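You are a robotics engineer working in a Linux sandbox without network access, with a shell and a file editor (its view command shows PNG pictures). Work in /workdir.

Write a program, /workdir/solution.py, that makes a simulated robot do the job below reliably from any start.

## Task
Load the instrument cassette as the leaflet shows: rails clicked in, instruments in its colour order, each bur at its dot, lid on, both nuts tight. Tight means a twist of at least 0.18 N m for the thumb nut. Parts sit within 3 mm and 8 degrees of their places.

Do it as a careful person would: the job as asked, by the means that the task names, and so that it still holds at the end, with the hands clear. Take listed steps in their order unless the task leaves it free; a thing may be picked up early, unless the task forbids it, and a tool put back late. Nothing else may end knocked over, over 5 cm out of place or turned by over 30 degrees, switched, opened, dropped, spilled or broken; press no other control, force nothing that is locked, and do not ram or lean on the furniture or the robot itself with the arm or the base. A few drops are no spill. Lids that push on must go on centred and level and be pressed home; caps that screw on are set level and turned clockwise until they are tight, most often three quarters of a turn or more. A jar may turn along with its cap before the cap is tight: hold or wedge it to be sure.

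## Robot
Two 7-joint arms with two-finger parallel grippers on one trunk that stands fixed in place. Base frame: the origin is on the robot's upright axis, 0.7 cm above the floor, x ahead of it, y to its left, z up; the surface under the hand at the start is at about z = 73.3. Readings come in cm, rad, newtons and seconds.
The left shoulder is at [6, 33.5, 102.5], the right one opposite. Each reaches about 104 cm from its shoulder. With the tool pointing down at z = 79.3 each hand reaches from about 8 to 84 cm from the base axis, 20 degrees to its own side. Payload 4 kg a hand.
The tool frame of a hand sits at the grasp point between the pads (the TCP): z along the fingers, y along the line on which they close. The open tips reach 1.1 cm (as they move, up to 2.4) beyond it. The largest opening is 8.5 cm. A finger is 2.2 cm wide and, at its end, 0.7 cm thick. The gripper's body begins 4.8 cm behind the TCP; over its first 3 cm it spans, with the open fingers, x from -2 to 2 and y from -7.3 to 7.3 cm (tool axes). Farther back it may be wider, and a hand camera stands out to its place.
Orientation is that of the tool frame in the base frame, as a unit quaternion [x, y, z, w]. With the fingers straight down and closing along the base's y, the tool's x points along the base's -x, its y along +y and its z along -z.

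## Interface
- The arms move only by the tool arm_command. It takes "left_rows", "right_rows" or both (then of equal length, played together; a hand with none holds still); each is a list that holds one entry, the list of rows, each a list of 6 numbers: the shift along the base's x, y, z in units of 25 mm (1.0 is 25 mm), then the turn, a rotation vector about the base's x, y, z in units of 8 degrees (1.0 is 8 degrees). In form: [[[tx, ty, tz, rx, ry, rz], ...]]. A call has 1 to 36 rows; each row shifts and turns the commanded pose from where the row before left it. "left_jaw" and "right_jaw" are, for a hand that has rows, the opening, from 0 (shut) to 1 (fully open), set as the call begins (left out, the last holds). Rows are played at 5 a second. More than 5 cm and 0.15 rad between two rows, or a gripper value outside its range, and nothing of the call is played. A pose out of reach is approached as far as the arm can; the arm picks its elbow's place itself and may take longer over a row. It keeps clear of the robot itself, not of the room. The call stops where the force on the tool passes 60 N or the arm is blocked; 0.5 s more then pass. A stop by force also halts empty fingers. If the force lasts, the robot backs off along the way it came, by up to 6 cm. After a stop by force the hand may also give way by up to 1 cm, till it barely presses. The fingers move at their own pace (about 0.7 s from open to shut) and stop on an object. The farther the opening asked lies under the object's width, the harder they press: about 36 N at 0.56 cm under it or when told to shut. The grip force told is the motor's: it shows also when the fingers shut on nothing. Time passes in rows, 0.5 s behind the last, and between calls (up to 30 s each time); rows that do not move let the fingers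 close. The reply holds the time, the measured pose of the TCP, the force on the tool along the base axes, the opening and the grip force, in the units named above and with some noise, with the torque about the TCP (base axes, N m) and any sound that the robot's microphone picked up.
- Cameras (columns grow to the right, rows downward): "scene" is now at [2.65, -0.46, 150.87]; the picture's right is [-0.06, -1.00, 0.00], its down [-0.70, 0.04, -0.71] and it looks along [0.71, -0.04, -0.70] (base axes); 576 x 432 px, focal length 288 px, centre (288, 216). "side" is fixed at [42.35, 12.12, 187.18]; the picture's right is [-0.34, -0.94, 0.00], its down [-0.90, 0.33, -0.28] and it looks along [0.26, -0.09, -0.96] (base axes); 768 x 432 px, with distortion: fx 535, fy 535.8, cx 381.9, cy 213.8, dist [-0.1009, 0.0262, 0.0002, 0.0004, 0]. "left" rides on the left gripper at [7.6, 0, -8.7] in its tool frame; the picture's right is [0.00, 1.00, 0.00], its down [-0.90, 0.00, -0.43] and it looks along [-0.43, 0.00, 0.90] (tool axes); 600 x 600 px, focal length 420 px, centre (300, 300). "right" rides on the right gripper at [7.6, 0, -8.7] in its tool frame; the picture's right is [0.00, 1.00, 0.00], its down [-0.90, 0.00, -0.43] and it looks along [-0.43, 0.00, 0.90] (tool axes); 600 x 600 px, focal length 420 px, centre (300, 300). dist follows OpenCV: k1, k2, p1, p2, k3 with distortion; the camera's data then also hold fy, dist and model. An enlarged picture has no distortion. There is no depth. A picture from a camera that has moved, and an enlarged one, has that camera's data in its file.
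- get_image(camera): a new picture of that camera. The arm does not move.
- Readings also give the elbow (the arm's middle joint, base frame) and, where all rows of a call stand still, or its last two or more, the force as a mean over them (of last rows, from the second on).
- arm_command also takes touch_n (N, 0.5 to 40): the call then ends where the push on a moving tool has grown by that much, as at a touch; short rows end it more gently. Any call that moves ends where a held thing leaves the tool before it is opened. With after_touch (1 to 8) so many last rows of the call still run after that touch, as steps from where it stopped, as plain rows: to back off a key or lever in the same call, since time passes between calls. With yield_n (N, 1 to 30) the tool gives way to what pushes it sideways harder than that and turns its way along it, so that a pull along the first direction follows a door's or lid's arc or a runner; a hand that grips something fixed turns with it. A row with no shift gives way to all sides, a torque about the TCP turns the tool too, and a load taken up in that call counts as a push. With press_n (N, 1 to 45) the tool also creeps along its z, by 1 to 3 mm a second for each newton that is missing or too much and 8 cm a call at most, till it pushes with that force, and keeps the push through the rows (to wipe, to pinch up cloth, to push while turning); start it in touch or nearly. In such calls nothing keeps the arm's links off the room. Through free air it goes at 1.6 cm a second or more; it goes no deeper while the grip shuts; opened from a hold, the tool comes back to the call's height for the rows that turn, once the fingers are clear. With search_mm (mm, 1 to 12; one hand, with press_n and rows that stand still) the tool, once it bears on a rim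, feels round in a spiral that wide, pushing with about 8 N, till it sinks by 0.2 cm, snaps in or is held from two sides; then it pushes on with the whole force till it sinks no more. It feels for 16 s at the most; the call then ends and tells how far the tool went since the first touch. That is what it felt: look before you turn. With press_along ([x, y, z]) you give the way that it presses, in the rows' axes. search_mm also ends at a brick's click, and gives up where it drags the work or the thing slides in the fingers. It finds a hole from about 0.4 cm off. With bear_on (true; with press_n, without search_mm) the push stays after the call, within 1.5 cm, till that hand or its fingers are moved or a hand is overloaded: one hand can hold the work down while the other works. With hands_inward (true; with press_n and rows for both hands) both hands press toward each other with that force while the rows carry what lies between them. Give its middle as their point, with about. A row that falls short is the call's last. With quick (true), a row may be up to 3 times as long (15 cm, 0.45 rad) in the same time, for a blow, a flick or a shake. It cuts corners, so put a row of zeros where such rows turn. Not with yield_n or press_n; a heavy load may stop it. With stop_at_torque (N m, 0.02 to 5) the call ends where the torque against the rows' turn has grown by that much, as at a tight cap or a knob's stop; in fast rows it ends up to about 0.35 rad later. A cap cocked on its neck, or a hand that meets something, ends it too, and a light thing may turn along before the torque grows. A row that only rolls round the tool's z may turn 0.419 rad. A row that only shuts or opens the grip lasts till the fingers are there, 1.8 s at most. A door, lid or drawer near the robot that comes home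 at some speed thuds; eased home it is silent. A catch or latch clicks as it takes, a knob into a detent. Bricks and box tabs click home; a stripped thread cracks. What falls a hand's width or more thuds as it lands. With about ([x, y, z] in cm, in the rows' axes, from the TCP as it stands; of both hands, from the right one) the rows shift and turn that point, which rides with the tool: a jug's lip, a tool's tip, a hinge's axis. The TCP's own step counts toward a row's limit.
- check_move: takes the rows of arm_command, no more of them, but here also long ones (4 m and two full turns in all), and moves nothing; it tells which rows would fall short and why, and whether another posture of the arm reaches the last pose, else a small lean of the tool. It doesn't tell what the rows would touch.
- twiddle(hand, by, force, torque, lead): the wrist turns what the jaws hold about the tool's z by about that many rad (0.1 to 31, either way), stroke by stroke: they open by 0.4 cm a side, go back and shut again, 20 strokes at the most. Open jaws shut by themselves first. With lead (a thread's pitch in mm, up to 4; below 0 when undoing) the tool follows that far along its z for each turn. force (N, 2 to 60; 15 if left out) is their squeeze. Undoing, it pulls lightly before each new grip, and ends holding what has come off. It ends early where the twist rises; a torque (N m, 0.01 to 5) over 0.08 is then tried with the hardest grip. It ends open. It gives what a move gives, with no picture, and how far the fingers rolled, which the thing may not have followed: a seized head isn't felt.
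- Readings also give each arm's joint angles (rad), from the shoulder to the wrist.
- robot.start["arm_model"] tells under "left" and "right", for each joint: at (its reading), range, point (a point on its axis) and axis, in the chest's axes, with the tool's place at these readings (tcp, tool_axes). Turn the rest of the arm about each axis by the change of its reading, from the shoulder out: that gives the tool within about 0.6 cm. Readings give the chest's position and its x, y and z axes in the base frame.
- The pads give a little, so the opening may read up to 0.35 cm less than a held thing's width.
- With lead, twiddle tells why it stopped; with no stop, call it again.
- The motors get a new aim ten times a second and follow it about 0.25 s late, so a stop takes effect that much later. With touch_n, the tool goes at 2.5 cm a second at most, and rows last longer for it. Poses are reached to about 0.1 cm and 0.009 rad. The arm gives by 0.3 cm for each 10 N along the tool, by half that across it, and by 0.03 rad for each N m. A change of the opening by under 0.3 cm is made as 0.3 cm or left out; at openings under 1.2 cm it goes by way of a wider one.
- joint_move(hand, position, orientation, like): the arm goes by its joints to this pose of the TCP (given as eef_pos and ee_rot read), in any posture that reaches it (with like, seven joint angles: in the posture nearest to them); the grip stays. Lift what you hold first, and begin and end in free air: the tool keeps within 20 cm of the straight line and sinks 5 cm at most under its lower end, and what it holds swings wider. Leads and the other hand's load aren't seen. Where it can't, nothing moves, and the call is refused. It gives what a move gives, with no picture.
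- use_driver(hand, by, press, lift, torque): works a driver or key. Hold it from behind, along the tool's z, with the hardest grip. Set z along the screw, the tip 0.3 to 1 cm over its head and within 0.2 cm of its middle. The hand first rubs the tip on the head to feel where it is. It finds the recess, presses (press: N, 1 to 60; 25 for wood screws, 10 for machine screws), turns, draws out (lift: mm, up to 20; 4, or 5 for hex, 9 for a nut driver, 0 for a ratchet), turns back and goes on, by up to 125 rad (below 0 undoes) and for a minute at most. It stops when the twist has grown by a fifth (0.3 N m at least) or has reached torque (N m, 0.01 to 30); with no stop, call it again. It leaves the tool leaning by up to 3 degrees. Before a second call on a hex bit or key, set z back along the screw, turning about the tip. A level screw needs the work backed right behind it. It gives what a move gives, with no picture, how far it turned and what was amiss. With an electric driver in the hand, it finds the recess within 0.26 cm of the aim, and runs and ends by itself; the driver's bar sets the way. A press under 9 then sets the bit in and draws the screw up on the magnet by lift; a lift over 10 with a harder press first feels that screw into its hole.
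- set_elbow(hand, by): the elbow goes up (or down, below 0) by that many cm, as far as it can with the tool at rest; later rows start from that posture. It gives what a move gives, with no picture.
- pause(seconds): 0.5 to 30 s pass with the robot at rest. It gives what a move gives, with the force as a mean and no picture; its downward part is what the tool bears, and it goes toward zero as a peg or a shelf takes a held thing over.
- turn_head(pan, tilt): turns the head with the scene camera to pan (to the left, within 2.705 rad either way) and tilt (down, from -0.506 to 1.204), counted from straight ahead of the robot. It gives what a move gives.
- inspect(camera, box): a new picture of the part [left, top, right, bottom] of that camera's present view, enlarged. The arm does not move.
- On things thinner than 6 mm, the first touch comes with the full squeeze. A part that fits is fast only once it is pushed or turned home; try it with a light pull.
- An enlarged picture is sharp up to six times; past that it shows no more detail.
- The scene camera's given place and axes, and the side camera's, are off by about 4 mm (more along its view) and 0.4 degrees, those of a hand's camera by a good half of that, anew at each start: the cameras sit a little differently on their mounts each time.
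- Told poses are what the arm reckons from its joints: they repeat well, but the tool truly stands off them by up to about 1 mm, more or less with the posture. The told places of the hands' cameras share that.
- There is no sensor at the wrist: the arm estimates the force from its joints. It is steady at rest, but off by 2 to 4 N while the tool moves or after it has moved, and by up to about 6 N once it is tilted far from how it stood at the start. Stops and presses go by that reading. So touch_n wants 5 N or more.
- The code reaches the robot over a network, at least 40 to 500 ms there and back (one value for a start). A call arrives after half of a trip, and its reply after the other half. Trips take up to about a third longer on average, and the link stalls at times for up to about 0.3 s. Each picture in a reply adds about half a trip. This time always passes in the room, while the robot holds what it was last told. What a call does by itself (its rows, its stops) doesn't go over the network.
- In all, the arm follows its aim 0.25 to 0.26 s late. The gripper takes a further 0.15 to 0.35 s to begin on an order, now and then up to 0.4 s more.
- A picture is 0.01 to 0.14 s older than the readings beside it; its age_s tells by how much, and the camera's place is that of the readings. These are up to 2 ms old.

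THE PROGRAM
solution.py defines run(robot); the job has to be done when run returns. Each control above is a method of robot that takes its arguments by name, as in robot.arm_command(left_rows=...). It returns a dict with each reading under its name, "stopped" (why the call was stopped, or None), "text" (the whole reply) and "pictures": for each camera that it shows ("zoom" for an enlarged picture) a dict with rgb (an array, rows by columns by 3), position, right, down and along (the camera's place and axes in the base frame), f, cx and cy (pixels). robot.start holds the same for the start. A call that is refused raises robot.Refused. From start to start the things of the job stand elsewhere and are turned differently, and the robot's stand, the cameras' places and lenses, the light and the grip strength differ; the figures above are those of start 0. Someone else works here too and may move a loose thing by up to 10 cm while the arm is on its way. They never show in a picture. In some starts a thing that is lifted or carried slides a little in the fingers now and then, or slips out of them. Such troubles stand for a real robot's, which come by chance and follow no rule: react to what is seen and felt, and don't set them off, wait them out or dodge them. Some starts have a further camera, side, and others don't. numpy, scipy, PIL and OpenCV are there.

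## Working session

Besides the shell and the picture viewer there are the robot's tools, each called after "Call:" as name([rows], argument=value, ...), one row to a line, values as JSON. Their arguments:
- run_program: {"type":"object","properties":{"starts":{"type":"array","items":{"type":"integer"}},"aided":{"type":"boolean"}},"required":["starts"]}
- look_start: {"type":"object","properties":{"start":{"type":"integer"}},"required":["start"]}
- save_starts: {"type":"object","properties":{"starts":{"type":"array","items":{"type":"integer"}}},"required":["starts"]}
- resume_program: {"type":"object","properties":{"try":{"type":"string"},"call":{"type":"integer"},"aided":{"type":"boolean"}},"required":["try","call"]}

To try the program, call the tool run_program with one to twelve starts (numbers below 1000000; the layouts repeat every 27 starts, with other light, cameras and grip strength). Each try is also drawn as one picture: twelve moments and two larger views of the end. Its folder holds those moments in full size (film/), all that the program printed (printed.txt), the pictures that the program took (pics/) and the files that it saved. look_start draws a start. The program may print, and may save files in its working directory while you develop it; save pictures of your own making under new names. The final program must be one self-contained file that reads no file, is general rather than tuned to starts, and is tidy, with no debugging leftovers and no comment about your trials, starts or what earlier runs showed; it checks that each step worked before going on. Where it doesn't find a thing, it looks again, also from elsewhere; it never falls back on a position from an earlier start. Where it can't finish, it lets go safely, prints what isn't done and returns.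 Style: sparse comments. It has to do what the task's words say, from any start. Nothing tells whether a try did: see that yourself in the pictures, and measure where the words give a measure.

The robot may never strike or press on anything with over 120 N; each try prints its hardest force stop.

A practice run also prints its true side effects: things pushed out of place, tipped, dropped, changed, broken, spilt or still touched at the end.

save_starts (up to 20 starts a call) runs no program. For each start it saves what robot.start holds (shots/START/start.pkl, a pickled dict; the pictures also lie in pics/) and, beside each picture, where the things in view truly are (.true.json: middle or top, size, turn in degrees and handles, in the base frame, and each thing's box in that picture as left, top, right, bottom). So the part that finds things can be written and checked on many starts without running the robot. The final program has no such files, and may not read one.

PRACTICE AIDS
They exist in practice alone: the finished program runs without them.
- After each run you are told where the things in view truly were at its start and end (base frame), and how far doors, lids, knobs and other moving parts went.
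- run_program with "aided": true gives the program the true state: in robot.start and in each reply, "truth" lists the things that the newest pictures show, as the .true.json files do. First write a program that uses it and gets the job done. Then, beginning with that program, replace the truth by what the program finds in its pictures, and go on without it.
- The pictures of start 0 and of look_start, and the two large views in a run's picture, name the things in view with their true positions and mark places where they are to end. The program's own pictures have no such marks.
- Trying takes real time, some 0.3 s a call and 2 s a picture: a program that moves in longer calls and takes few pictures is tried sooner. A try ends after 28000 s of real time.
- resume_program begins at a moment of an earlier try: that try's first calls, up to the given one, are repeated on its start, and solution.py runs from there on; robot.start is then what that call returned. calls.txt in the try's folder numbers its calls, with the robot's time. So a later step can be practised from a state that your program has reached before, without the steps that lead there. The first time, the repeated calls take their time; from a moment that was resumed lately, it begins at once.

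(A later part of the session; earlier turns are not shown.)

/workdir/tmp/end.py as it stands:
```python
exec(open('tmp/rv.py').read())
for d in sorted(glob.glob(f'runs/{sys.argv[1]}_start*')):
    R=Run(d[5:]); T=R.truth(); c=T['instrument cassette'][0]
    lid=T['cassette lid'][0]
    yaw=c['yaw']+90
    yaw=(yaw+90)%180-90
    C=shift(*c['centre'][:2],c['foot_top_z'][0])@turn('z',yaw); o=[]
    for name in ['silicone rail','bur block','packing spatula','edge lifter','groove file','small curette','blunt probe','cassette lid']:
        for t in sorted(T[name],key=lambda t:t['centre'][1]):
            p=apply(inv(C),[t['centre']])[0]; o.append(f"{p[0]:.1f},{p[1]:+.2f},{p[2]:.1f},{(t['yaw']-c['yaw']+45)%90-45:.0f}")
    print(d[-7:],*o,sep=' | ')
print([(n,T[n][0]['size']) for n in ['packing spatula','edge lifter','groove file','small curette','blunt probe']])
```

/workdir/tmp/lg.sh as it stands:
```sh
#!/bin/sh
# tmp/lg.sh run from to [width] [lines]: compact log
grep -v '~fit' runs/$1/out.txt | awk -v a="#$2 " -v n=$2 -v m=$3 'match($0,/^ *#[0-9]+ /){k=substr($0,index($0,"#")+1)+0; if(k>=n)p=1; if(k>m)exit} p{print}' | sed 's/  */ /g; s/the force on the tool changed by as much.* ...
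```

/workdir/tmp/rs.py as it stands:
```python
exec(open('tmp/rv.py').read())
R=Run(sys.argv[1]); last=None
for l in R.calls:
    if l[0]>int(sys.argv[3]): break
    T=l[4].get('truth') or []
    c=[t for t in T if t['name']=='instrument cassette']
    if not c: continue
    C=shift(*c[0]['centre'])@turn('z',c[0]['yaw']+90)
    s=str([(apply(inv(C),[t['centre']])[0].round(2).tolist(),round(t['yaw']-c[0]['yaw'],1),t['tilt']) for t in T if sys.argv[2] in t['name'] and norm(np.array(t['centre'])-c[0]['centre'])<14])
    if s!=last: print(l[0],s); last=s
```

Call:
run_program(starts=[39,30,44,47,75,76,78,80,60,63,69,70], aided=true)

```text
start 39: the program ran to its end; ended at 1623 s after 868 calls; force stops 0; side effects: none; picture: runs/045_start39/film.png
truly, at the start (base frame, cm): instrument cassette middle [57.1, -4.3, 75.1], turned -79.0 degrees; tapered bur middle [71.1, -28.1, 74.7], turned -5.0 degrees; diamond bur middle [79.1, -49.4, 73.8], turned 55.0 degrees; ceramic bur middle [71.8, -41.8, 74.5], turned -174.0 degrees; coarse sanding bur middle [73.4, -33.5, 76.0], turned 6.0 degrees; fine sanding bur middle [76.7, -26.6, 73.9], turned -4.0 degrees; polishing bur middle [69.5, -38.7, 74.6], turned 0.0 degrees; bur block middle [60.8, -49.6, 74.7], turned 32.0 degrees; blunt probe middle [59.1, -31.5, 75.3], turned -88.0 degrees; small curette middle [67.1, -31.3, 75.3], turned -88.0 degrees; groove file middle [51.1, -31.8, 75.3], turned -88.0 degrees; edge lifter middle [63.1, -31.4, 75.3], turned -88.0 degrees; packing spatula middle [55.1, -31.7, 75.3], turned -88.0 degrees; cassette lid middle [65.7, 26.9, 76.7], turned -92.0 degrees; silicone rail middle [49.0, 33.7, 74.7], turned -154.0 degrees; silicone rail middle [54.6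, 30.8, 75.0], turned -2.0 degrees
truly, at the end (base frame, cm): instrument cassette middle [57.1, -4.3, 75.1], turned -79.0 degrees; fine sanding bur middle [63.4, -6.4, 75.9], turned -163.0 degrees; bur block middle [62.9, -3.7, 74.6], turned -79.0 degrees; blunt probe middle [51.0, -5.4, 75.0], turned -79.0 degrees; small curette middle [53.2, -5.0, 75.0], turned -79.0 degrees; groove file middle [55.4, -4.7, 75.0], turned -79.0 degrees; edge lifter middle [57.6, -4.3, 75.0], turned -79.0 degrees; packing spatula middle [59.8, -3.8, 75.0], turned -79.0 degrees; cassette lid middle [57.2, -4.4, 77.7], turned -79.0 degrees; silicone rail middle [54.7, -0.7, 74.7], turned 101.0 degrees; silicone rail middle [56.1, -8.6, 74.7], turned 101.0 degrees; thumb nut middle [59.3, -16.2, 77.4], turned -145.0 degrees; thumb nut middle [54.9, 7.6, 77.4], turned 114.0 degrees; cassette right board middle [62.1, -34.7, 74.3], turned -88.0 degrees; cassette left board middle [60.5, 27.1, 74.2], turned -92.0 degrees
left rail: the left rail is no longer where it was
left rail: the left rail has slid in the fingers
left rail: the left arm was stopped
grey bur: the fingers did not close on the grey bur
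grey bur: the right arm was stopped
The cassette is loaded and closed.

start 30: the program ran to its end; ended at 1751 s after 783 calls; force stops 0; side effects: none; picture: runs/045_start30/film.png
truly, at the start (base frame, cm): instrument cassette middle [57.2, -2.7, 76.2], turned -101.0 degrees; tapered bur middle [75.3, -30.2, 75.1], turned 39.0 degrees; diamond bur middle [72.7, -51.0, 76.9], turned 80.0 degrees; ceramic bur middle [68.1, -47.4, 75.6], turned 91.0 degrees; coarse sanding bur middle [69.9, -34.4, 75.9], turned -173.0 degrees; fine sanding bur middle [69.4, -27.3, 75.8], turned -7.0 degrees; polishing bur middle [68.2, -41.2, 75.7], turned -124.0 degrees; bur block middle [57.1, -48.4, 76.0], turned 9.0 degrees; blunt probe middle [57.9, -35.4, 76.4], turned -90.0 degrees; small curette middle [65.9, -35.4, 76.4], turned -90.0 degrees; groove file middle [49.9, -35.3, 76.4], turned -90.0 degrees; edge lifter middle [61.9, -35.4, 76.4], turned -90.0 degrees; packing spatula middle [53.9, -35.3, 76.4], turned -90.0 degrees; cassette lid middle [69.3, 28.1, 77.8], turned -89.0 degrees; silicone rail middle [53.2, 31.3, 76.1], turned 1.0 degrees; silicone rail middle [56.3, 33.7, 75.8], turned -6.0 degrees
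truly, at the end (base frame, cm): instrument cassette middle [57.2, -2.7, 76.2], turned -101.0 degrees; diamond bur middle [63.5, -0.7, 77.0], turned -97.0 degrees; ceramic bur middle [63.1, -2.9, 77.0], turned 132.0 degrees; coarse sanding bur middle [62.7, -5.0, 77.0], turned 115.0 degrees; fine sanding bur middle [62.4, -6.9, 77.0], turned -141.0 degrees; polishing bur middle [62.0, -9.0, 77.0], turned 115.0 degrees; bur block middle [62.9, -4.3, 75.7], turned -101.0 degrees; blunt probe middle [51.2, -1.5, 76.1], turned -101.0 degrees; small curette middle [53.4, -1.9, 76.1], turned -101.0 degrees; groove file middle [55.6, -2.3, 76.1], turned -101.0 degrees; edge lifter middle [57.8, -2.8, 76.1], turned -101.0 degrees; packing spatula middle [60.0, -3.3, 76.1], turned -101.0 degrees; cassette lid middle [57.3, -2.9, 78.8], turned -101.0 degrees; silicone rail middle [56.3, 1.5, 75.8], turned 79.0 degrees; silicone rail middle [54.8, -6.3, 75.8], turned 79.0 degrees; thumb nut middle [59.6, 9.1, 78.5], turned -138.0 degrees
gold bur: the right arm was stopped
pink bur: the fingers met something on the way to the pink bur
The cassette is loaded and closed.

start 44: the program ran to its end; ended at 2154 s after 969 calls; force stops 0; side effects: none; picture: runs/045_start44/film.png
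truly, at the start (base frame, cm): instrument cassette middle [58.2, 6.7, 76.8], turned -84.0 degrees; tapered bur middle [77.4, -22.8, 76.3], turned 4.0 degrees; diamond bur middle [79.1, -41.3, 75.8], turned 41.0 degrees; ceramic bur middle [75.7, -35.7, 76.1], turned -84.0 degrees; coarse sanding bur middle [81.6, -24.5, 76.4], turned -166.0 degrees; fine sanding bur middle [78.2, -13.1, 75.5], turned -93.0 degrees; polishing bur middle [78.0, -31.5, 76.3], turned -12.0 degrees; bur block middle [66.8, -40.0, 76.5], turned -152.0 degrees; blunt probe middle [65.2, -25.3, 77.0], turned -84.0 degrees; small curette middle [73.2, -24.5, 77.0], turned -84.0 degrees; groove file middle [57.3, -26.2, 77.0], turned -84.0 degrees; edge lifter middle [69.2, -24.9, 77.0], turned -84.0 degrees; packing spatula middle [61.3, -25.7, 77.0], turned -84.0 degrees; cassette lid middle [67.0, 36.1, 78.3], turned -84.0 degrees; silicone rail middle [42.9, 40.3, 75.6], turned 16.0 degrees; silicone rail middle [55.5, 38.4, 76.7], turned 6.0 degrees
truly, at the end (base frame, cm): instrument cassette middle [58.3, 6.7, 76.8], turned -84.0 degrees; coarse sanding bur middle [64.1, 6.2, 77.6], turned -165.0 degrees; fine sanding bur middle [64.3, 4.1, 77.5], turned -111.0 degrees; bur block middle [64.1, 6.9, 76.2], turned -84.0 degrees; blunt probe middle [52.2, 6.1, 76.7], turned -84.0 degrees; small curette middle [54.4, 6.4, 76.7], turned -84.0 degrees; groove file middle [56.6, 6.6, 76.7], turned -84.0 degrees; edge lifter middle [58.8, 6.8, 76.7], turned -84.0 degrees; packing spatula middle [61.1, 7.0, 76.7], turned -84.0 degrees; cassette lid middle [58.3, 6.6, 79.3], turned -85.0 degrees; silicone rail middle [56.2, 10.5, 76.4], turned -84.0 degrees; silicone rail middle [57.0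, 2.6, 76.4], turned -84.0 degrees; thumb nut middle [57.1, 18.7, 79.1], turned 165.0 degrees; thumb nut middle [59.5, -5.3, 79.1], turned -174.0 degrees; cassette left board middle [61.9, 35.6, 75.9], turned -84.0 degrees; cassette right board middle [68.7, -28.5, 76.0], turned -84.0 degrees
grey bur: the right arm was stopped
brown bur: the cassette has moved
brown bur: the right arm was stopped
brown bur: the brown bur has slid in the fingers
pink bur: the fingers did not close on the pink bur
left nut: the cassette has moved
right nut: the cassette has moved
The cassette is loaded and closed.

start 47: the program ran to its end; ended at 1439 s after 776 calls; force stops 0; side effects: none; picture: runs/045_start47/film.png
truly, at the start (base frame, cm): instrument cassette middle [57.1, 6.3, 75.7], turned -90.0 degrees; tapered bur middle [73.4, -15.6, 76.4], turned -90.0 degrees; diamond bur middle [73.3, -36.4, 74.4], turned 111.0 degrees; ceramic bur middle [71.9, -26.2, 75.0], turned -14.0 degrees; coarse sanding bur middle [76.4, -21.7, 74.7], turned 84.0 degrees; fine sanding bur middle [70.0, -13.0, 75.2], turned -133.0 degrees; polishing bur middle [73.5, -24.0, 76.4], turned -90.0 degrees; bur block middle [62.4, -35.9, 75.4], turned 104.0 degrees; blunt probe middle [59.3, -18.5, 75.9], turned -90.0 degrees; small curette middle [67.3, -18.4, 75.9], turned -90.0 degrees; groove file middle [51.3, -18.6, 75.9], turned -90.0 degrees; edge lifter middle [63.3, -18.5, 75.9], turned -90.0 degrees; packing spatula middle [55.3, -18.5, 75.9], turned -90.0 degrees; cassette lid middle [66.6, 40.3, 77.2], turned -95.0 degrees; silicone rail middle [45.0, 50.7, 74.9], turned 175.0 degrees; silicone rail middle [54.7, 51.3, 75.3], turned 19.0 degrees
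truly, at the end (base frame, cm): instrument cassette middle [57.1, 6.3, 75.7], turned -90.0 degrees; diamond bur middle [63.0, 9.5, 76.4], turned 127.0 degrees; ceramic bur middle [62.9, 7.3, 76.4], turned -69.0 degrees; coarse sanding bur middle [63.0, 5.2, 76.4], turned 144.0 degrees; fine sanding bur middle [62.9, 3.2, 76.4], turned 111.0 degrees; blunt probe middle [50.9, 6.3, 75.6], turned -90.0 degrees; small curette middle [53.2, 6.3, 75.6], turned -90.0 degrees; groove file middle [55.4, 6.2, 75.6], turned -90.0 degrees; edge lifter middle [57.6, 6.3, 75.6], turned -90.0 degrees; packing spatula middle [59.9, 6.3, 75.6], turned -90.0 degrees; cassette lid middle [57.2, 6.2, 78.2], turned -90.0 degrees; silicone rail middle [55.4, 10.3, 75.3], turned 90.0 degrees; silicone rail middle [55.4, 2.3, 75.3], turned 90.0 degrees; thumb nut middle [57.1, -5.8, 78.0], turned -174.0 degrees; thumb nut middle [57.1, 18.4, 78.0], turned 168.0 degrees; cassette left board middle [61.4, 40.7, 74.8], turned -95.0 degrees
bur block: the bur block is no longer where it was
The cassette is loaded and closed.

start 75: the program ran to its end; ended at 1429 s after 789 calls; force stops 0; side effects: none; picture: runs/045_start75/film.png
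truly, at the start (base frame, cm): instrument cassette middle [58.9, -2.7, 74.9], turned -93.0 degrees; tapered bur middle [72.3, -29.1, 75.7], turned -90.0 degrees; diamond bur middle [70.3, -47.7, 74.4], turned 0.0 degrees; ceramic bur middle [67.2, -44.1, 74.3], turned 68.0 degrees; coarse sanding bur middle [79.7, -33.8, 73.8], turned -85.0 degrees; fine sanding bur middle [66.5, -24.1, 74.5], turned 12.0 degrees; polishing bur middle [69.8, -37.6, 74.4], turned 172.0 degrees; bur block middle [58.0, -45.7, 74.7], turned 0.0 degrees; blunt probe middle [58.1, -31.9, 75.1], turned -90.0 degrees; small curette middle [66.1, -31.9, 75.1], turned -90.0 degrees; groove file middle [50.1, -31.8, 75.1], turned -90.0 degrees; edge lifter middle [62.1, -31.9, 75.1], turned -90.0 degrees; packing spatula middle [54.1, -31.9, 75.1], turned -90.0 degrees; cassette lid middle [66.8, 30.9, 76.5], turned -90.0 degrees; silicone rail middle [49.0, 37.1, 74.5], turned -176.0 degrees; silicone rail middle [55.6, 34.4, 74.8], turned 0.0 degrees
truly, at the end (base frame, cm): instrument cassette middle [58.9, -2.7, 74.9], turned -93.0 degrees; coarse sanding bur middle [64.8, -4.1, 75.7], turned 126.0 degrees; bur block middle [64.8, -3.4, 74.4], turned -93.0 degrees; blunt probe middle [52.8, -2.3, 74.8], turned -93.0 degrees; small curette middle [55.0, -2.4, 74.8], turned -93.0 degrees; groove file middle [57.2, -2.6, 74.8], turned -93.0 degrees; edge lifter middle [59.5, -2.7, 74.8], turned -93.0 degrees; packing spatula middle [61.7, -2.8, 74.8], turned -93.0 degrees; cassette lid middle [59.0, -2.8, 77.5], turned -93.0 degrees; silicone rail middle [57.5, 1.4, 74.5], turned 87.0 degrees; silicone rail middle [57.0, -6.6, 74.5], turned -93.0 degrees; thumb nut middle [58.2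, -14.8, 77.2], turned -131.0 degrees; thumb nut middle [59.7, 9.4, 77.2], turned 103.0 degrees; cassette right board middle [61.2, -35.4, 74.1], turned -90.0 degrees; cassette left board middle [61.6, 30.9, 74.0], turned -90.0 degrees
bur block: the bur block is no longer where it was
red instrument: the red instrument has slid in the fingers
white bur: the white bur has slid in the fingers
black bur: the fingers did not close on the black bur
black bur: the right arm was stopped
black bur: the fingers did not close on the black bur
black bur: the right arm was stopped
The cassette is loaded and closed.

start 76: the program ran to its end; ended at 1620 s after 721 calls; force stops 0; side effects: none; picture: runs/045_start76/film.png
truly, at the start (base frame, cm): instrument cassette middle [56.5, 8.2, 75.9], turned -97.0 degrees; tapered bur middle [78.8, -17.0, 76.6], turned -88.0 degrees; diamond bur middle [77.6, -36.6, 75.4], turned -119.0 degrees; ceramic bur middle [76.3, -31.7, 75.2], turned -48.0 degrees; coarse sanding bur middle [76.4, -22.9, 75.5], turned -6.0 degrees; polishing bur middle [76.9, -27.0, 75.4], turned -178.0 degrees; bur block middle [64.9, -38.1, 75.4], turned -160.0 degrees; blunt probe middle [64.7, -20.2, 76.1], turned -88.0 degrees; small curette middle [72.7, -20.0, 76.1], turned -88.0 degrees; groove file middle [56.7, -20.4, 76.1], turned -88.0 degrees; edge lifter middle [68.7, -20.1, 76.1], turned -88.0 degrees; packing spatula middle [60.7, -20.3, 76.1], turned -88.0 degrees; cassette lid middle [66.6, 42.1, 77.4], turned -87.0 degrees; silicone rail middle [43.3, 50.5, 75.1], turned -140.0 degrees; silicone rail middle [52.4, 51.3, 75.5], turned 1.0 degrees; thumb nut middle [51.0, 31.4, 76.9], turned -177.0 degrees
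truly, at the end (base frame, cm): instrument cassette middle [56.5, 8.2, 75.9], turned -97.0 degrees; coarse sanding bur middle [62.2, 6.5, 76.7], turned -135.0 degrees; bur block middle [62.2, 7.1, 75.3], turned -97.0 degrees; blunt probe middle [50.4, 9.0, 75.8], turned -97.0 degrees; small curette middle [52.6, 8.8, 75.8], turned -97.0 degrees; groove file middle [54.8, 8.4, 75.8], turned -97.0 degrees; edge lifter middle [57.0, 8.2, 75.8], turned -97.0 degrees; packing spatula middle [59.2, 7.9, 75.8], turned -97.0 degrees; cassette lid middle [56.5, 8.1, 78.4], turned -97.0 degrees; silicone rail middle [55.3, 12.4, 75.5], turned 83.0 degrees; silicone rail middle [54.3, 4.5, 75.5], turned 83.0 degrees; thumb nut middle [55.0, -3.8, 78.2], turned 36.0 degrees; thumb nut middle [58.0, 20.2, 78.2], turned 146.0 degrees; cassette left board middle [61.4, 41.9, 75.0], turned -87.0 degrees
The cassette is loaded and closed.

start 78: the program ran to its end; ended at 1571 s after 810 calls; force stops 0; side effects: none; picture: runs/045_start78/film.png
truly, at the start (base frame, cm): instrument cassette middle [63.1, 11.4, 76.0], turned -93.0 degrees; tapered bur middle [75.5, -17.2, 76.8], turned -96.0 degrees; diamond bur middle [70.8, -39.7, 74.7], turned -99.0 degrees; ceramic bur middle [72.4, -30.4, 75.4], turned -177.0 degrees; coarse sanding bur middle [77.7, -22.8, 75.1], turned 94.0 degrees; fine sanding bur middle [78.5, -12.2, 75.6], turned -149.0 degrees; polishing bur middle [70.7, -26.6, 75.5], turned 135.0 degrees; bur block middle [59.5, -32.3, 75.8], turned -6.0 degrees; blunt probe middle [61.0, -18.6, 76.2], turned -96.0 degrees; small curette middle [69.0, -19.4, 76.2], turned -96.0 degrees; groove file middle [53.1, -17.7, 76.2],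 turned -96.0 degrees; edge lifter middle [65.0, -19.0, 76.2], turned -96.0 degrees; packing spatula middle [57.1, -18.1, 76.2], turned -96.0 degrees; cassette lid middle [74.0, 40.7, 77.6], turned -102.0 degrees; silicone rail middle [57.7, 53.2, 75.6], turned 165.0 degrees; silicone rail middle [63.7, 46.4, 75.9], turned -12.0 degrees
truly, at the end (base frame, cm): instrument cassette middle [63.2, 11.4, 76.0], turned -93.0 degrees; tapered bur middle [69.2, 16.3, 76.8], turned -58.0 degrees; diamond bur middle [69.1, 14.2, 76.8], turned 172.0 degrees; coarse sanding bur middle [69.0, 10.1, 76.8], turned 177.0 degrees; fine sanding bur middle [68.8, 7.9, 76.8], turned 161.0 degrees; bur block middle [68.9, 10.7, 75.5], turned -93.0 degrees; blunt probe middle [57.0, 11.7, 75.9], turned -93.0 degrees; small curette middle [59.3, 11.7, 75.9], turned -93.0 degrees; groove file middle [61.5, 11.6, 75.9], turned -93.0 degrees; edge lifter middle [63.8, 11.4, 75.9], turned -93.0 degrees; packing spatula middle [66.0, 11.3, 75.9], turned -93.0 degrees; cassette lid middle [63.2, 11.4, 78.6], turned -93.0 degrees; silicone rail middle [61.7, 15.5, 75.6], turned 87.0 degrees; silicone rail middle [61.3, 7.5, 75.6], turned -93.0 degrees; thumb nut middle [62.5, -0.7, 78.3], turned -18.0 degrees; thumb nut middle [63.8, 23.5, 78.3], turned -132.0 degrees
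bur block: the right arm was stopped
white bur: the fingers did not close on the white bur
The cassette is loaded and closed.

start 80: the program ran to its end; ended at 1452 s after 758 calls; force stops 0; side effects: none; picture: runs/045_start80/film.png
truly, at the start (base frame, cm): instrument cassette middle [58.5, -3.4, 76.3], turned -93.0 degrees; tapered bur middle [73.0, -25.8, 76.2], turned -154.0 degrees; diamond bur middle [76.8, -44.6, 75.3], turned 49.0 degrees; ceramic bur middle [67.7, -40.6, 75.7], turned 45.0 degrees; coarse sanding bur middle [74.9, -32.1, 77.1], turned -94.0 degrees; fine sanding bur middle [75.5, -23.8, 77.1], turned -94.0 degrees; polishing bur middle [71.0, -37.8, 75.8], turned -50.0 degrees; bur block middle [59.7, -43.4, 76.1], turned -4.0 degrees; blunt probe middle [60.9, -29.7, 76.5], turned -94.0 degrees; small curette middle [68.8, -30.3, 76.5], turned -94.0 degrees; groove file middle [52.9, -29.1, 76.5], turned -94.0 degrees; edge lifter middle [64.9, -30.0, 76.5], turned -94.0 degrees; packing spatula middle [56.9, -29.4, 76.5], turned -94.0 degrees; cassette lid middle [73.1, 27.8, 77.9], turned -101.0 degrees; silicone rail middle [56.7, 40.0, 75.9], turned 177.0 degrees; silicone rail middle [63.1, 38.5, 75.9], turned 157.0 degrees
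truly, at the end (base frame, cm): instrument cassette middle [58.5, -3.5, 76.3], turned -93.0 degrees; ceramic bur middle [64.3, -2.8, 77.1], turned 126.0 degrees; coarse sanding bur middle [64.2, -4.8, 77.1], turned -13.0 degrees; polishing bur middle [64.0, -9.0, 77.1], turned 141.0 degrees; bur block middle [64.3, -4.2, 75.8], turned -93.0 degrees; blunt probe middle [52.3, -3.2, 76.2], turned -93.0 degrees; small curette middle [54.6, -3.2, 76.2], turned -93.0 degrees; groove file middle [56.7, -3.4, 76.2], turned -93.0 degrees; edge lifter middle [59.0, -3.5, 76.2], turned -93.0 degrees; packing spatula middle [61.3, -3.7, 76.2], turned -93.0 degrees; cassette lid middle [58.5, -3.6, 78.9], turned -93.0 degrees; silicone rail middle [57.0, 0.6, 75.9], turned 87.0 degrees; silicone rail middle [56.5, -7.4, 75.9], turned 87.0 degrees; thumb nut middle [57.8, -15.6, 78.6], turned -178.0 degrees; thumb nut middle [59.2, 8.6, 78.6], turned -47.0 degrees; cassette right board middle [63.6, -33.4, 75.5], turned -94.0 degrees
The cassette is loaded and closed.

start 60: the program ran to its end; ended at 1399 s after 751 calls; force stops 0; side effects: none; picture: runs/045_start60/film.png
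truly, at the start (base frame, cm): instrument cassette middle [56.8, 16.4, 76.5], turned -62.0 degrees; tapered bur middle [69.8, -10.4, 76.0], turned -153.0 degrees; diamond bur middle [82.3, -28.7, 75.2], turned 1.0 degrees; ceramic bur middle [70.3, -23.4, 75.8], turned 168.0 degrees; coarse sanding bur middle [69.5, -14.6, 76.1], turned -7.0 degrees; fine sanding bur middle [75.0, -5.5, 75.5], turned 89.0 degrees; polishing bur middle [72.9, -19.5, 77.2], turned -87.0 degrees; bur block middle [59.0, -28.5, 76.2], turned 3.0 degrees; blunt probe middle [58.4, -14.7, 76.7], turned -87.0 degrees; small curette middle [66.4, -14.3, 76.7], turned -87.0 degrees; groove file middle [50.4, -15.2, 76.7], turned -87.0 degrees; edge lifter middle [62.4, -14.5, 76.7], turned -87.0 degrees; packing spatula middle [54.4, -14.9, 76.7], turned -87.0 degrees; cassette lid middle [62.9, 48.0, 78.0], turned -85.0 degrees; silicone rail middle [41.7, 55.0, 75.8], turned 147.0 degrees; silicone rail middle [51.5, 50.6, 76.4], turned 5.0 degrees
truly, at the end (base frame, cm): instrument cassette middle [56.8, 16.3, 76.5], turned -62.0 degrees; tapered bur middle [59.5, 23.8, 77.2], turned -25.0 degrees; diamond bur middle [60.5, 21.9, 77.2], turned 131.0 degrees; ceramic bur middle [61.4, 20.2, 77.2], turned -147.0 degrees; coarse sanding bur middle [62.5, 18.2, 77.2], turned 173.0 degrees; fine sanding bur middle [63.5, 16.4, 77.2], turned -175.0 degrees; bur block middle [62.2, 18.8, 75.9], turned -62.0 degrees; blunt probe middle [51.4, 13.3, 76.4], turned -62.0 degrees; small curette middle [53.4, 14.5, 76.4], turned -62.0 degrees; groove file middle [55.3, 15.5, 76.4], turned -62.0 degrees; edge lifter middle [57.4, 16.5, 76.4], turned -62.0 degrees; packing spatula middle [59.3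, 17.7, 76.4], turned -62.0 degrees; cassette lid middle [57.0, 16.3, 79.0], turned -62.0 degrees; silicone rail middle [53.4, 19.1, 76.1], turned 118.0 degrees; silicone rail middle [57.3, 12.0, 76.1], turned 118.0 degrees; thumb nut middle [62.6, 5.7, 78.8], turned -107.0 degrees
grey bur: the fingers did not close on the grey bur
gold bur: the gold bur is no longer where it was
brown bur: the fingers met something on the way to the brown bur
The cassette is loaded and closed.

start 63: the program ran to its end; ended at 1232 s after 696 calls; force stops 0; side effects: none; picture: runs/045_start63/film.png
truly, at the start (base frame, cm): instrument cassette middle [53.7, -4.6, 76.3], turned -92.0 degrees; tapered bur middle [69.1, -28.3, 75.8], turned 24.0 degrees; diamond bur middle [73.9, -50.0, 75.8], turned 180.0 degrees; ceramic bur middle [66.0, -44.5, 75.6], turned 42.0 degrees; coarse sanding bur middle [72.1, -34.2, 77.1], turned -92.0 degrees; fine sanding bur middle [69.8, -24.6, 75.8], turned -35.0 degrees; polishing bur middle [67.4, -33.8, 75.8], turned 17.0 degrees; bur block middle [57.5, -46.3, 76.0], turned -2.0 degrees; blunt probe middle [58.0, -32.5, 76.5], turned -92.0 degrees; small curette middle [66.0, -32.7, 76.5], turned -92.0 degrees; groove file middle [50.0, -32.3, 76.5], turned -92.0 degrees; edge lifter middle [62.0, -32.6, 76.5], turned -92.0 degrees; packing spatula middle [54.0, -32.4, 76.5], turned -92.0 degrees; cassette lid middle [67.1, 25.3, 77.8], turned -94.0 degrees; silicone rail middle [48.7, 34.9, 75.8], turned -146.0 degrees; silicone rail middle [56.2, 29.5, 76.2], turned -4.0 degrees
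truly, at the end (base frame, cm): instrument cassette middle [53.7, -4.6, 76.3], turned -92.0 degrees; fine sanding bur middle [59.3, -8.0, 77.0], turned 143.0 degrees; bur block middle [59.6, -5.2, 75.7], turned -92.0 degrees; blunt probe middle [47.5, -4.3, 76.2], turned -92.0 degrees; small curette middle [49.8, -4.3, 76.2], turned -92.0 degrees; groove file middle [52.0, -4.5, 76.2], turned -92.0 degrees; edge lifter middle [54.3, -4.5, 76.2], turned -92.0 degrees; packing spatula middle [56.5, -4.8, 76.2], turned -92.0 degrees; cassette lid middle [53.9, -4.6, 78.8], turned -92.0 degrees; silicone rail middle [52.2, -0.6, 75.9], turned 88.0 degrees; silicone rail middle [51.9, -8.5, 75.9], turned -92.0 degrees; thumb nut middle [53.2, -16.7, 78.6], turned 152.0 degrees; thumb nut middle [54.2, 7.5, 78.6], turned -1.0 degrees; cassette right board middle [60.9, -36.0, 75.5], turned -92.0 degrees; cassette left board middle [61.9, 25.6, 75.4], turned -94.0 degrees
grey bur: the right arm was stopped
The cassette is loaded and closed.

start 69: the program ran to its end; ended at 1513 s after 851 calls; force stops 0; side effects: none; picture: runs/045_start69/film.png
truly, at the start (base frame, cm): instrument cassette middle [64.3, 4.0, 76.5], turned -98.0 degrees; tapered bur middle [73.0, -26.9, 76.0], turned 171.0 degrees; diamond bur middle [78.1, -43.0, 75.2], turned 167.0 degrees; ceramic bur middle [73.9, -38.1, 77.2], turned -96.0 degrees; coarse sanding bur middle [74.8, -29.8, 77.2], turned -96.0 degrees; fine sanding bur middle [80.0, -22.3, 75.2], turned -92.0 degrees; polishing bur middle [75.9, -35.9, 76.0], turned -176.0 degrees; bur block middle [59.2, -40.5, 76.2], turned -6.0 degrees; blunt probe middle [60.9, -26.8, 76.7], turned -96.0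 degrees; small curette middle [68.8, -27.7, 76.7], turned -96.0 degrees; groove file middle [52.9, -25.9, 76.7], turned -96.0 degrees; edge lifter middle [64.8, -27.2, 76.7], turned -96.0 degrees; packing spatula middle [56.9, -26.3, 76.7], turned -96.0 degrees; cassette lid middle [76.2, 31.8, 78.0], turned -99.0 degrees; silicone rail middle [60.9, 37.7, 76.4], turned -9.0 degrees; silicone rail middle [65.6, 36.9, 76.4], turned -9.0 degrees
truly, at the end (base frame, cm): instrument cassette middle [64.8, 4.0, 76.5], turned -100.0 degrees; tapered bur middle [71.4, 8.3, 77.2], turned -150.0 degrees; diamond bur middle [71.1, 6.2, 77.2], turned 97.0 degrees; coarse sanding bur middle [70.3, 2.0, 77.2], turned -50.0 degrees; fine sanding bur middle [69.9, -0.1, 77.2], turned 132.0 degrees; bur block middle [70.4, 2.6, 75.9], turned -100.0 degrees; blunt probe middle [58.7, 5.1, 76.4], turned -100.0 degrees; small curette middle [60.9, 4.8, 76.4], turned -100.0 degrees; groove file middle [63.1, 4.3, 76.4], turned -100.0 degrees; edge lifter middle [65.3, 3.9, 76.4], turned -100.0 degrees; packing spatula middle [67.6, 3.5, 76.4], turned -100.0 degrees; cassette lid middle [64.9, 4.0, 79.0], turned -100.0 degrees; silicone rail middle [63.8, 8.3, 76.1], turned 80.0 degrees; silicone rail middle [62.4, 0.4, 76.1], turned -100.0 degrees; thumb nut middle [62.5, 17.2, 75.7], turned 87.0 degrees; thumb nut middle [66.9, 15.9, 78.8], turned -128.0 degrees
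bur block: the right arm was stopped
red instrument: the red instrument has slid in the fingers
grey bur: the grey bur is no longer where it was
right nut: the left arm was stopped
right nut: the left arm was held up
right nut: the left arm was held up
right nut: the left arm was held up
right nut: the left arm was held up
Gave up: no success with the right nut.
Not done: right nut.

start 70: the program ran to its end; ended at 1579 s after 758 calls; force stops 0; side effects: none; picture: runs/045_start70/film.png
truly, at the start (base frame, cm): instrument cassette middle [57.3, 7.1, 74.8], turned -92.0 degrees; tapered bur middle [79.2, -18.6, 73.5], turned 174.0 degrees; diamond bur middle [81.2, -34.6, 73.5], turned -176.0 degrees; ceramic bur middle [74.8, -32.3, 74.2], turned -163.0 degrees; coarse sanding bur middle [76.1, -22.6, 75.6], turned -87.0 degrees; fine sanding bur middle [75.4, -10.6, 73.8], turned -146.0 degrees; polishing bur middle [80.4, -25.5, 73.5], turned 38.0 degrees; bur block middle [62.4, -35.7, 74.6], turned 3.0 degrees; blunt probe middle [61.8, -21.9, 75.0], turned -87.0 degrees; small curette middle [69.8, -21.5, 75.0], turned -87.0 degrees; groove file middle [53.8, -22.2, 75.0], turned -87.0 degrees; edge lifter middle [65.8, -21.7, 75.0], turned -87.0 degrees; packing spatula middle [57.8, -22.1, 75.0], turned -87.0 degrees; cassette lid middle [67.3, 38.7, 76.4], turned -92.0 degrees; silicone rail middle [46.4, 49.0, 74.1], turned 178.0 degrees; silicone rail middle [55.5, 46.4, 74.4], turned 1.0 degrees
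truly, at the end (base frame, cm): instrument cassette middle [57.3, 7.1, 74.8], turned -92.0 degrees; diamond bur middle [63.3, 10.1, 75.6], turned -57.0 degrees; coarse sanding bur middle [63.2, 5.9, 75.6], turned -10.0 degrees; fine sanding bur middle [63.1, 3.8, 75.6], turned -143.0 degrees; bur block middle [63.2, 6.5, 74.3], turned -92.0 degrees; blunt probe middle [51.2, 7.4, 74.7], turned -92.0 degrees; small curette middle [53.4, 7.3, 74.7], turned -92.0 degrees; groove file middle [55.7, 7.2, 74.7], turned -92.0 degrees; edge lifter middle [57.9, 7.1, 74.7], turned -92.0 degrees; packing spatula middle [60.1, 7.0, 74.7], turned -92.0 degrees; cassette lid middle [57.4, 7.0, 77.4], turned -92.0 degrees; silicone rail middle [55.8, 11.2, 74.4], turned 88.0 degrees; silicone rail middle [55.5, 3.2, 74.4], turned 88.0 degrees; thumb nut middle [56.9, -5.0, 77.1], turned -104.0 degrees; thumb nut middle [57.8, 19.2, 77.1], turned -2.0 degrees; cassette left board middle [62.1, 38.9, 73.9], turned -92.0 degrees
left rail: the fingers did not close on the left rail
The cassette is loaded and closed.
```

```bash
cd /workdir; cp -r src tmp/src_045; python3 tmp/end.py 045 | cut -c1-330; python3 tmp/sum.py 045 | cut -c1-900
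```

```text
start30 | -1.7,-3.99,1.4,0 | -1.7,+3.95,1.4,0 | 5.9,-0.48,1.3,0 | 2.9,-0.05,1.7,0 | 0.6,+0.02,1.7,0 | -1.6,+0.09,1.7,0 | -3.9,+0.06,1.7,0 | -6.1,+0.03,1.7,0 | 0.1,-0.18,4.4,0
start39 | -1.8,-4.03,1.4,0 | -1.7,+3.99,1.4,0 | 5.8,-0.52,1.3,0 | 2.7,-0.02,1.7,0 | 0.5,-0.10,1.7,0 | -1.7,-0.07,1.7,0 | -4.0,+0.06,1.7,0 | -6.2,+0.08,1.7,0 | 0.1,-0.12,4.4,0
start44 | -1.7,-3.94,1.4,0 | -1.7,+4.00,1.4,0 | 5.8,-0.41,1.2,0 | 2.8,+0.01,1.7,0 | 0.5,+0.05,1.7,0 | -1.7,+0.08,1.7,0 | -3.9,+0.11,1.7,0 | -6.1,+0.04,1.7,0 | -0.0,-0.10,4.3,-1
start47 | -1.7,-4.00,1.4,0 | -1.7,+4.00,1.4,0 | 5.8,-0.40,1.2,0 | 2.8,+0.00,1.7,0 | 0.5,+0.00,1.7,0 | -1.7,-0.10,1.7,0 | -3.9,+0.00,1.7,0 | -6.2,+0.00,1.7,0 | 0.1,-0.10,4.3,0
start60 | -1.6,-4.03,1.4,0 | -1.7,+4.07,1.4,0 | 5.9,-0.33,1.2,0 | 2.9,+0.06,1.7,0 | 0.6,-0.11,1.7,0 | -1.7,-0.00,1.7,0 | -3.8,+0.01,1.7,0 | -6.2,-0.11,1.7,0 | 0.2,-0.09,4.3,0
start63 | -1.7,-3.96,1.4,0 | -1.6,+3.95,1.4,0 | 5.9,-0.39,1.2,0 | 2.8,-0.10,1.7,0 | 0.6,+0.12,1.7,0 | -1.7,+0.04,1.7,0 | -3.9,+0.16,1.7,0 | -6.2,+0.08,1.7,0 | 0.2,+0.01,4.3,0
start69 | -1.7,-3.96,1.4,0 | -1.7,+4.06,1.4,0 | 5.8,-0.41,1.2,0 | 2.8,-0.01,1.7,0 | 0.5,-0.01,1.7,0 | -1.7,+0.00,1.7,0 | -4.0,+0.11,1.7,0 | -6.2,+0.02,1.7,0 | 0.1,+0.02,4.3,0
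start70 | -1.7,-3.96,1.4,0 | -1.6,+4.05,1.4,0 | 5.9,-0.39,1.3,0 | 2.8,-0.00,1.7,0 | 0.6,+0.02,1.7,0 | -1.6,+0.04,1.7,0 | -3.9,+0.06,1.7,0 | -6.1,+0.09,1.7,0 | 0.1,-0.10,4.4,0
start75 | -1.7,-3.99,1.4,0 | -1.6,+4.02,1.4,0 | 5.9,-0.39,1.3,0 | 2.8,+0.05,1.7,0 | 0.6,+0.03,1.7,0 | -1.7,+0.01,1.7,0 | -3.9,+0.10,1.7,0 | -6.1,+0.08,1.7,0 | 0.1,-0.09,4.4,0
start76 | -1.7,-3.94,1.4,0 | -1.7,+4.02,1.4,0 | 5.8,-0.40,1.2,0 | 2.7,+0.03,1.7,0 | 0.5,+0.06,1.7,0 | -1.7,-0.01,1.7,0 | -3.9,+0.12,1.7,0 | -6.2,+0.05,1.7,0 | 0.0,-0.10,4.3,0
start78 | -1.7,-3.99,1.4,0 | -1.7,+4.02,1.4,0 | 5.7,-0.40,1.3,0 | 2.8,+0.05,1.7,0 | 0.6,+0.03,1.7,0 | -1.7,+0.11,1.7,0 | -3.9,+0.10,1.7,0 | -6.2,-0.02,1.7,0 | 0.0,+0.00,4.4,0
start80 | -1.8,-4.00,1.4,0 | -1.7,+4.02,1.4,0 | 5.8,-0.40,1.3,0 | 2.8,-0.05,1.7,0 | 0.5,+0.03,1.7,0 | -1.8,+0.01,1.7,0 | -3.9,+0.10,1.7,0 | -6.2,-0.02,1.7,0 | 0.0,-0.10,4.4,0
[('packing spatula', [17.2, 1.0, 1.0]), ('edge lifter', [17.2, 1.0, 1.0]), ('groove file', [17.2, 1.0, 1.0]), ('small curette', [17.2, 1.0, 1.0]), ('blunt probe', [17.2, 1.0, 1.0])]
== 045_start30 1751 rigR:103[PUT * .13] lefR:50[* .13] burB:119[SEAR -.01] oraI:66[.06] purI:52[.04] greI:70[.06] yelI:50[.04] redI:57[.05] greB:117[ROLL PUT -.03] golB:90[!#398 right arm was stopped! -.05] whiB:48[.04] broB:80[PUT .01] pinB:77[!#510 fingers met something on way to p! .02] blaB:57[.02 .01 .09 .05 .04 .05 .05 .01 -.05 .08 .03 .02 .02] lid:82[.10] lefN:286[.59 TIGH tw.43 .09] rigN:307[.57 TIGH tw.33 .07]
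== 045_start39 1623 rigR:57[* .05] lefR:143[!#60 left rail is no longer where it w! !#79 left rail has slid in fingers! SET PUT !#100 left arm was stopped! * .03] burB:46[-.01] oraI:50[.03] purI:42[.09] greI:50[.06] yelI:39[.06] redI:38[.04] greB:117[ROLL !#359 fingers did not close on grey bur! !#361 right arm was stopped! PUT -.02] golB:63[PUT -.10] whiB:109[ROLL PUT ROLL .01] broB:159[thud PUT -.01] pinB:71[PUT .01] blaB:45[.04 -.02 .03 .02 .02 .03 .03 -.00 -.06 .01 -.01 -.01 .03] lid:54[-.09] lefN:246[.60 TIGH tw.31 .05] rigN:263[.62 TIGH tw.27 .04]
== 045_start44 2154 rigR:64[* .02] lefR:78[* .05] burB:186[.42 PUSH .42 PUSH .29 PUSH .34 PUSH .44 PUSH .08] oraI:58[.05] purI:52[.04] greI:57[.01] yelI:56[.02] redI:52[.05] greB:90[PUT thud !#378 right arm was stopped! .01] golB:82[PUT -.11] whiB:53[-.01] broB:260[ROLL PUT !#521 cassette has moved! SET PUT !#545 right arm was stopped! !#564 brown bur has slid in fingers! SET PUT -.03] pinB:149[!#613 fingers did not close on pink bur! ROLL PUT .01] blaB:84[ROLL .07 .03 .02 .02 .08 .06 .05 .01 -.05 .05 -.02 .03 .06] lid:88[.30] lefN:339[!#797 cassette has moved! SET PUT .60 TIGH tw.25 .05] rigN:361[!#888 cassette has moved! SET PUT .61 TIGH tw.31 .02]
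== 045_start47 1438 rigR:87[PUT * .08] lefR:41[* .03] burB:78[!#104 bur block is no longer where it w! -.01] oraI:45[.01] purI:46[.04] greI:39[.02] yelI:43[.05] redI:39[.05] greB:46[-.00] golB:67[PUT -.04] whiB:119[PUT ROLL ROLL .06] broB:76[PUT -.03] pinB:37[.01] blaB:45[-.00 .00 .01 .12 .08 .02 .03 .00 -.04 .01 .01 .00 -.03] lid:58[-.03] lefN:263[.60 TIGH tw.37 .09] rigN:275[.59 TIGH tw.38 .06]
== 045_start60 1399 rigR:53[* .02] lefR:46[* .17] burB:72[-.01] oraI:44[.03] purI:48[.01] greI:47[.04] yelI:48[.06] redI:39[.05] greB:74[!#302 fingers did not close on grey bur! -.01] golB:68[!#345 gold bur is no longer where it wa! -.02] whiB:64[PUT .05] broB:67[!#433 fingers met something on way to b! -.04] pinB:75[PUT .00] blaB:42[.03 .00 .09 .03 .02 .06 .05 -.01 -.07 .02 -.04 .01 .02] lid:52[.03] lefN:252[.57 TIGH tw.34 .05] rigN:275[.54 TIGH tw.39 .06]
== 045_start63 1232 rigR:54[* .01] lefR:41[* .14] burB:45[-.00] oraI:47[.08] purI:45[.06] greI:42[.07] yelI:40[-.01] redI:39[.02] greB:67[PUT !#295 right arm was stopped! -.03] golB:63[PUT -.05] whiB:35[.02] broB:35[.01] pinB:36[.02] blaB:39[.00 .01 .04 .03 -.01 .04 .03 -.00 -.06 -.07 .03 -.00 .01] lid:51[.08] lefN:260[.60 TIGH tw.37 .07] rigN:260[.56 TIGH tw.36 .05]
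== 045_start69 1513 rigR:55[* .19] lefR:43[* .23] burB:77[!#100 right arm was stopped! .03] oraI:45[.04] purI:45[.11] greI:40[.03] yelI:45[.04] redI:86[!#284 red instrument has slid in finger! SET PUT -.01] greB:104[!#339 grey bur is no longer where it wa! PUT -.04] golB:72[PUT -.08] whiB:36[.05] broB:33[-.02] pinB:39[-.05] blaB:90[ROLL PUT .00 -.01 .06 .07 .02 .04 .09 -.01 -.07 .03 -.02 .00 .04] lid:53[.10] lefN:251[.60 TIGH tw.41 .08] rigN:365[thud !#728 left arm was stopped! ROLL !#740 left arm was held up! !#742 left arm was held up! ROLL ROLL ROLL ROLL ROLL ROLL ROLL !#803 left arm was held up! !#805 left arm was held up! ROLL ROLL ROLL ROLL]
== 045_start70 1579 rigR:91[.15 PUSH * .21] lefR:75[!#80 fingers did not close on left rai! * .05] burB:59[-.01] oraI:59[.10] purI:51[.03] greI:50[.07] yelI:52[.05] redI:50[.05] greB:118[ROLL PUT -.06] golB:80[PUT -.06] whiB:69[ROLL .02] broB:43[-.01] pinB:43[-.04] blaB:50[-.02 .06 .03 .05 .02 .01 .01 -.02 -.09 .02 .00 -.04 -.02] lid:76[-.03] lefN:280[.61 TIGH tw.36 .03] rigN:293[.60 TIGH tw.32 .05]
== 045_start75 1429 rigR:56[* -.01] lefR:73[.16 PUSH * .23] burB:73[!#109 bur block is no longer where it w! -.01] oraI:46[.07] purI:41[.05] greI:43[.06] yelI:42[.04] redI:79[!#294 red instrument has slid in finger! SET PUT .05] greB:41[-.08] golB:41[-.07] whiB:75[!#408 white bur has slid in fingers! SET PUT .05] broB:39[.01] pinB:38[-.01] blaB:121[!#513 fingers did not close on black bu! !#515 right arm was stopped! !#529 fingers did not close on black bu! !#530 right arm was stopped! PUT -.00 -.01 .08 .04 .00 .04 .01 -.06 -.04 .00 .02 .00 .01] lid:57[-.14] lefN:267[.63 TIGH tw.35 .05] rigN:264[.59 TIGH tw.25 .03]
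== 045_start76 1620 rigR:72[* .14] lefR:58[* .03] burB:63[.04] oraI:60[.04] purI:54[.08] greI:55[.05] yelI:55[.06] redI:54[.05] greB:53[-.01] golB:56[-.07] whiB:51[.04] broB:113[ROLL PUT -.04] pinB:74[ROLL -.03] blaB:94[PUT .01 -.03 .03 -.00 .04 .05 .07 .01 -.07 .04 -.04 -.01 .05] lid:86[.01] lefN:281[.59 TIGH tw.33 .06] rigN:299[.58 TIGH tw.22 .05]
== 045_start78 1571 rigR:56[* .24] lefR:75[PUT * -.01] burB:113[SEAR !#159 right arm was stopped! .01] oraI:49[.07] purI:42[-.03] greI:53[.05] yelI:48[.04] redI:43[.02] greB:41[-.00] golB:39[-.06] whiB:131[ROLL !#416 fingers did not close on white bu! PUT .02] broB:78[PUT .00] pinB:78[PUT .05] blaB:74[PUT -.06 -.01 .04 .00 -.01 .01 .09 -.02 .01 .05 .04 .02 .04] lid:60[.23] lefN:266[.59 TIGH tw.39 .06] rigN:290[.60 TIGH tw.40 .07]
== 045_start80 1452 rigR:91[PUT * .07] lefR:73[PUT * .13] burB:97[SEAR .01] oraI:45[-.01] purI:42[.01] greI:47[.04] yelI:45[.03] redI:44[.03] greB:82[PUT -.04] golB:77[PUT -.03] whiB:40[.01] broB:37[-.05] pinB:44[.01] blaB:47[.03 -.01 .04 .05 -.01 .03 .07 .01 -.04 .02 -.01 .00 .03] lid:62[.09] lefN:274[.61 TIGH tw.30 .07] rigN:270[.58 TIGH tw.30 .05]
```

```bash
cd /workdir; tmp/lg.sh 045_start69 712 752 200 100 | grep -v "offset"; python3 tmp/rs.py 045_start69 nut 900 | tail -12
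```

```text
 #716 1150s l rows=7 jaw=1.00 [55.95 28.75 88.61] F [-0.4 2.1 -0.2] w 8.53 0.0
 #718 1153s l rows=6 [59.13 18.19 88.57] F [-0.2 -0.6 -0.1] w 8.53 0.0
 < examine True 9.8s
 > best
 < best Plan(left c0.2 w2.5 g<0.00 0.00 5.36 |180.0 0.0 0.0> t<58.90 24.30 80.79 |180.0 0.3 -18.0> to<62.96 -8.12 82.41 |180.0 0.0 97.3>) 0.1s
 > post_watcher left right nut
 #720 1162s r rows=25 jaw=1.00 [ 62.94 -31.62 96.01] F [-1.9 -1.9 -2.2] w 8.53 0.1
 > take right nut
 #721 1165s l rows=9 jaw=0.42 [59. 24.29 83.26] F [-0.2 1.2 -0.4] w 3.65 0.0
 #723 1166s l rows=5 jaw=0.42 [58.94 24.29 82.29] F [ 0.3 0.4 -0.9] w 3.65 0.1
 #724 1168s l rows=7 touch_n=8 [58.89 24.3 80.65] F [1.6 0.5 1.2] w 3.65 0.0
 #725 1170s l rows=4 jaw=0.00 [58.89 24.3 80.66] F [1.5 0.6 1.3] w 2.52 32.8
 #726 1172s l rows=6 [58.94 24.3 82.25] F [-0.6 1.8 -0.7] w 2.49 32.9
 > insert right nut
 grid1067 V296 <64.41 3.80 76.35 |-0.2 0.1 -7.6> d<-0.15 -0.08 -0.01 |-0.2 0.1 0.1>
 #728 1174s l rows=21 [63.27 15.93 87.89] F [0.3 0.5 1. ] w 0.0 26.6 heard: thud STOP 7 (left hand): the held thing left the tool
 !! Setback the left arm was stopped
 #729 1176s l rows=7 jaw=1.00 [60.94 0.86 94.58] F [-0.5 1. -0.2] w 8.53 0.0
 grid1068 V297 <64.51 3.85 79.30 |-0.0 0.0 -7.7> d<-0.06 -0.02 4.64 |-0.0 0.0 0.0>
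 grid1069 V297 <64.51 3.85 74.69 |-0.1 0.0 -7.7> d<-0.06 -0.03 0.04 |-0.1 0.0 0.0>
 > load right nut
 > examine right nut
 #731 1179s l rows=7 jaw=1.00 [58.61 13.31 88.88] F [-0.3 1.3 0.2] w 8.53 0.1
 < examine False 3.3s
 > survey_board plain board
 #734 1182s l rows=10 jaw=1.00 [ 65.64 32.65 110.41] F [-0.2 0.2 1.6] w 8.53 0.0
 > examine right nut
 #736 1185s l rows=10 jaw=1.00 [59.44 21.38 87.09] F [ 0. -0.2 0.3] w 8.53 0.0
 #738 1188s l rows=6 [62.68 31.96 87.06] F [-0.1 0.8 0.7] w 8.53 0.0
 < examine True 11.5s
 > best
 > make_room right nut
 < make_room False 0.0s
 > stroke
 < stroke [left,<65.77 18.97 79.58 |170.0 0.0 -14.5>,<66.17 20.52 79.58 |170.0 0.0 -14.5>] 1.8s
 > roll left
 #740 1196s l rows=8 jaw=0.00 [65.73 18.46 82.05] F [-9.4 0.8 21.7] w 0.0 26.9
 !! Setback the left arm was held up
 #741 1199s l rows=3 jaw=0.05 [65.69 17.53 83.12] F [-0.2 0.9 0.6] w 0.41 0.1
 #742 1200s l rows=5 [65.77 19.03 83.72] F [-0.2 1. -1.2] w 0.41 0.1
 !! Setback the left arm was held up
 #743 1203s l rows=7 jaw=1.00 [61.78 7.63 94.64] F [ 1.9 1. -0.5] w 8.53 0.1
 grid1175 V303 <64.55 3.88 79.28 |0.0 0.0 -8.2> d<0.03 0.04 4.59 |0.0 0.0 -0.5>
 grid1176 V303 <64.54 3.88 74.68 |0.0 0.0 -8.2> d<0.03 0.04 -0.01 |0.0 0.0 -0.5>
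 > load right nut
 > examine right nut
 #745 1205s l rows=9 jaw=1.00 [59.76 16.43 87.49] F [-0.7 0.7 0.1] w 8.53 0.1
 #747 1208s l rows=6 [60.75 27.42 87.53] F [0.2 0.9 1. ] w 8.53 0.2
 < examine True 10.6s
 > best
 > make_room right nut
 < make_room False 0.0s
 > stroke
 < stroke [left,<65.61 18.93 79.75 |180.0 15.0 174.7>,<65.68 19.72 79.75 |180.0 15.0 174.7>] 2.3s
 > roll left
 #749 1221s l rows=31 jaw=0.00 [65.6 18.91 80.73] F [0.2 0. 0.1] w 0.0 26.6
 #750 1223s l rows=8 [65.71 18.95 79.76] F [-0.1 0.4 5.1] w 0.0 26.8
 #751 1225s l rows=6 [65.62 19.72 79.5 ] F [-1.3 2.4 0.6] w 0.0 26.4
 #752 1227s l rows=6 [65.67 19.7 80.3 ] F [-0.9 0.9 -0.4] w 0.0 26.9
3 []
791 [([-4.27, 13.26, -0.8], 184.0, 78)]
800 [([-4.26, 12.65, -0.8], 189.0, 78)]
820 [([-4.34, 11.93, -0.8], 197.0, 78)]
831 [([-4.23, 11.34, -0.8], 220.0, 78)]
841 [([-4.34, 11.93, -0.8], 195.0, 78)]
```

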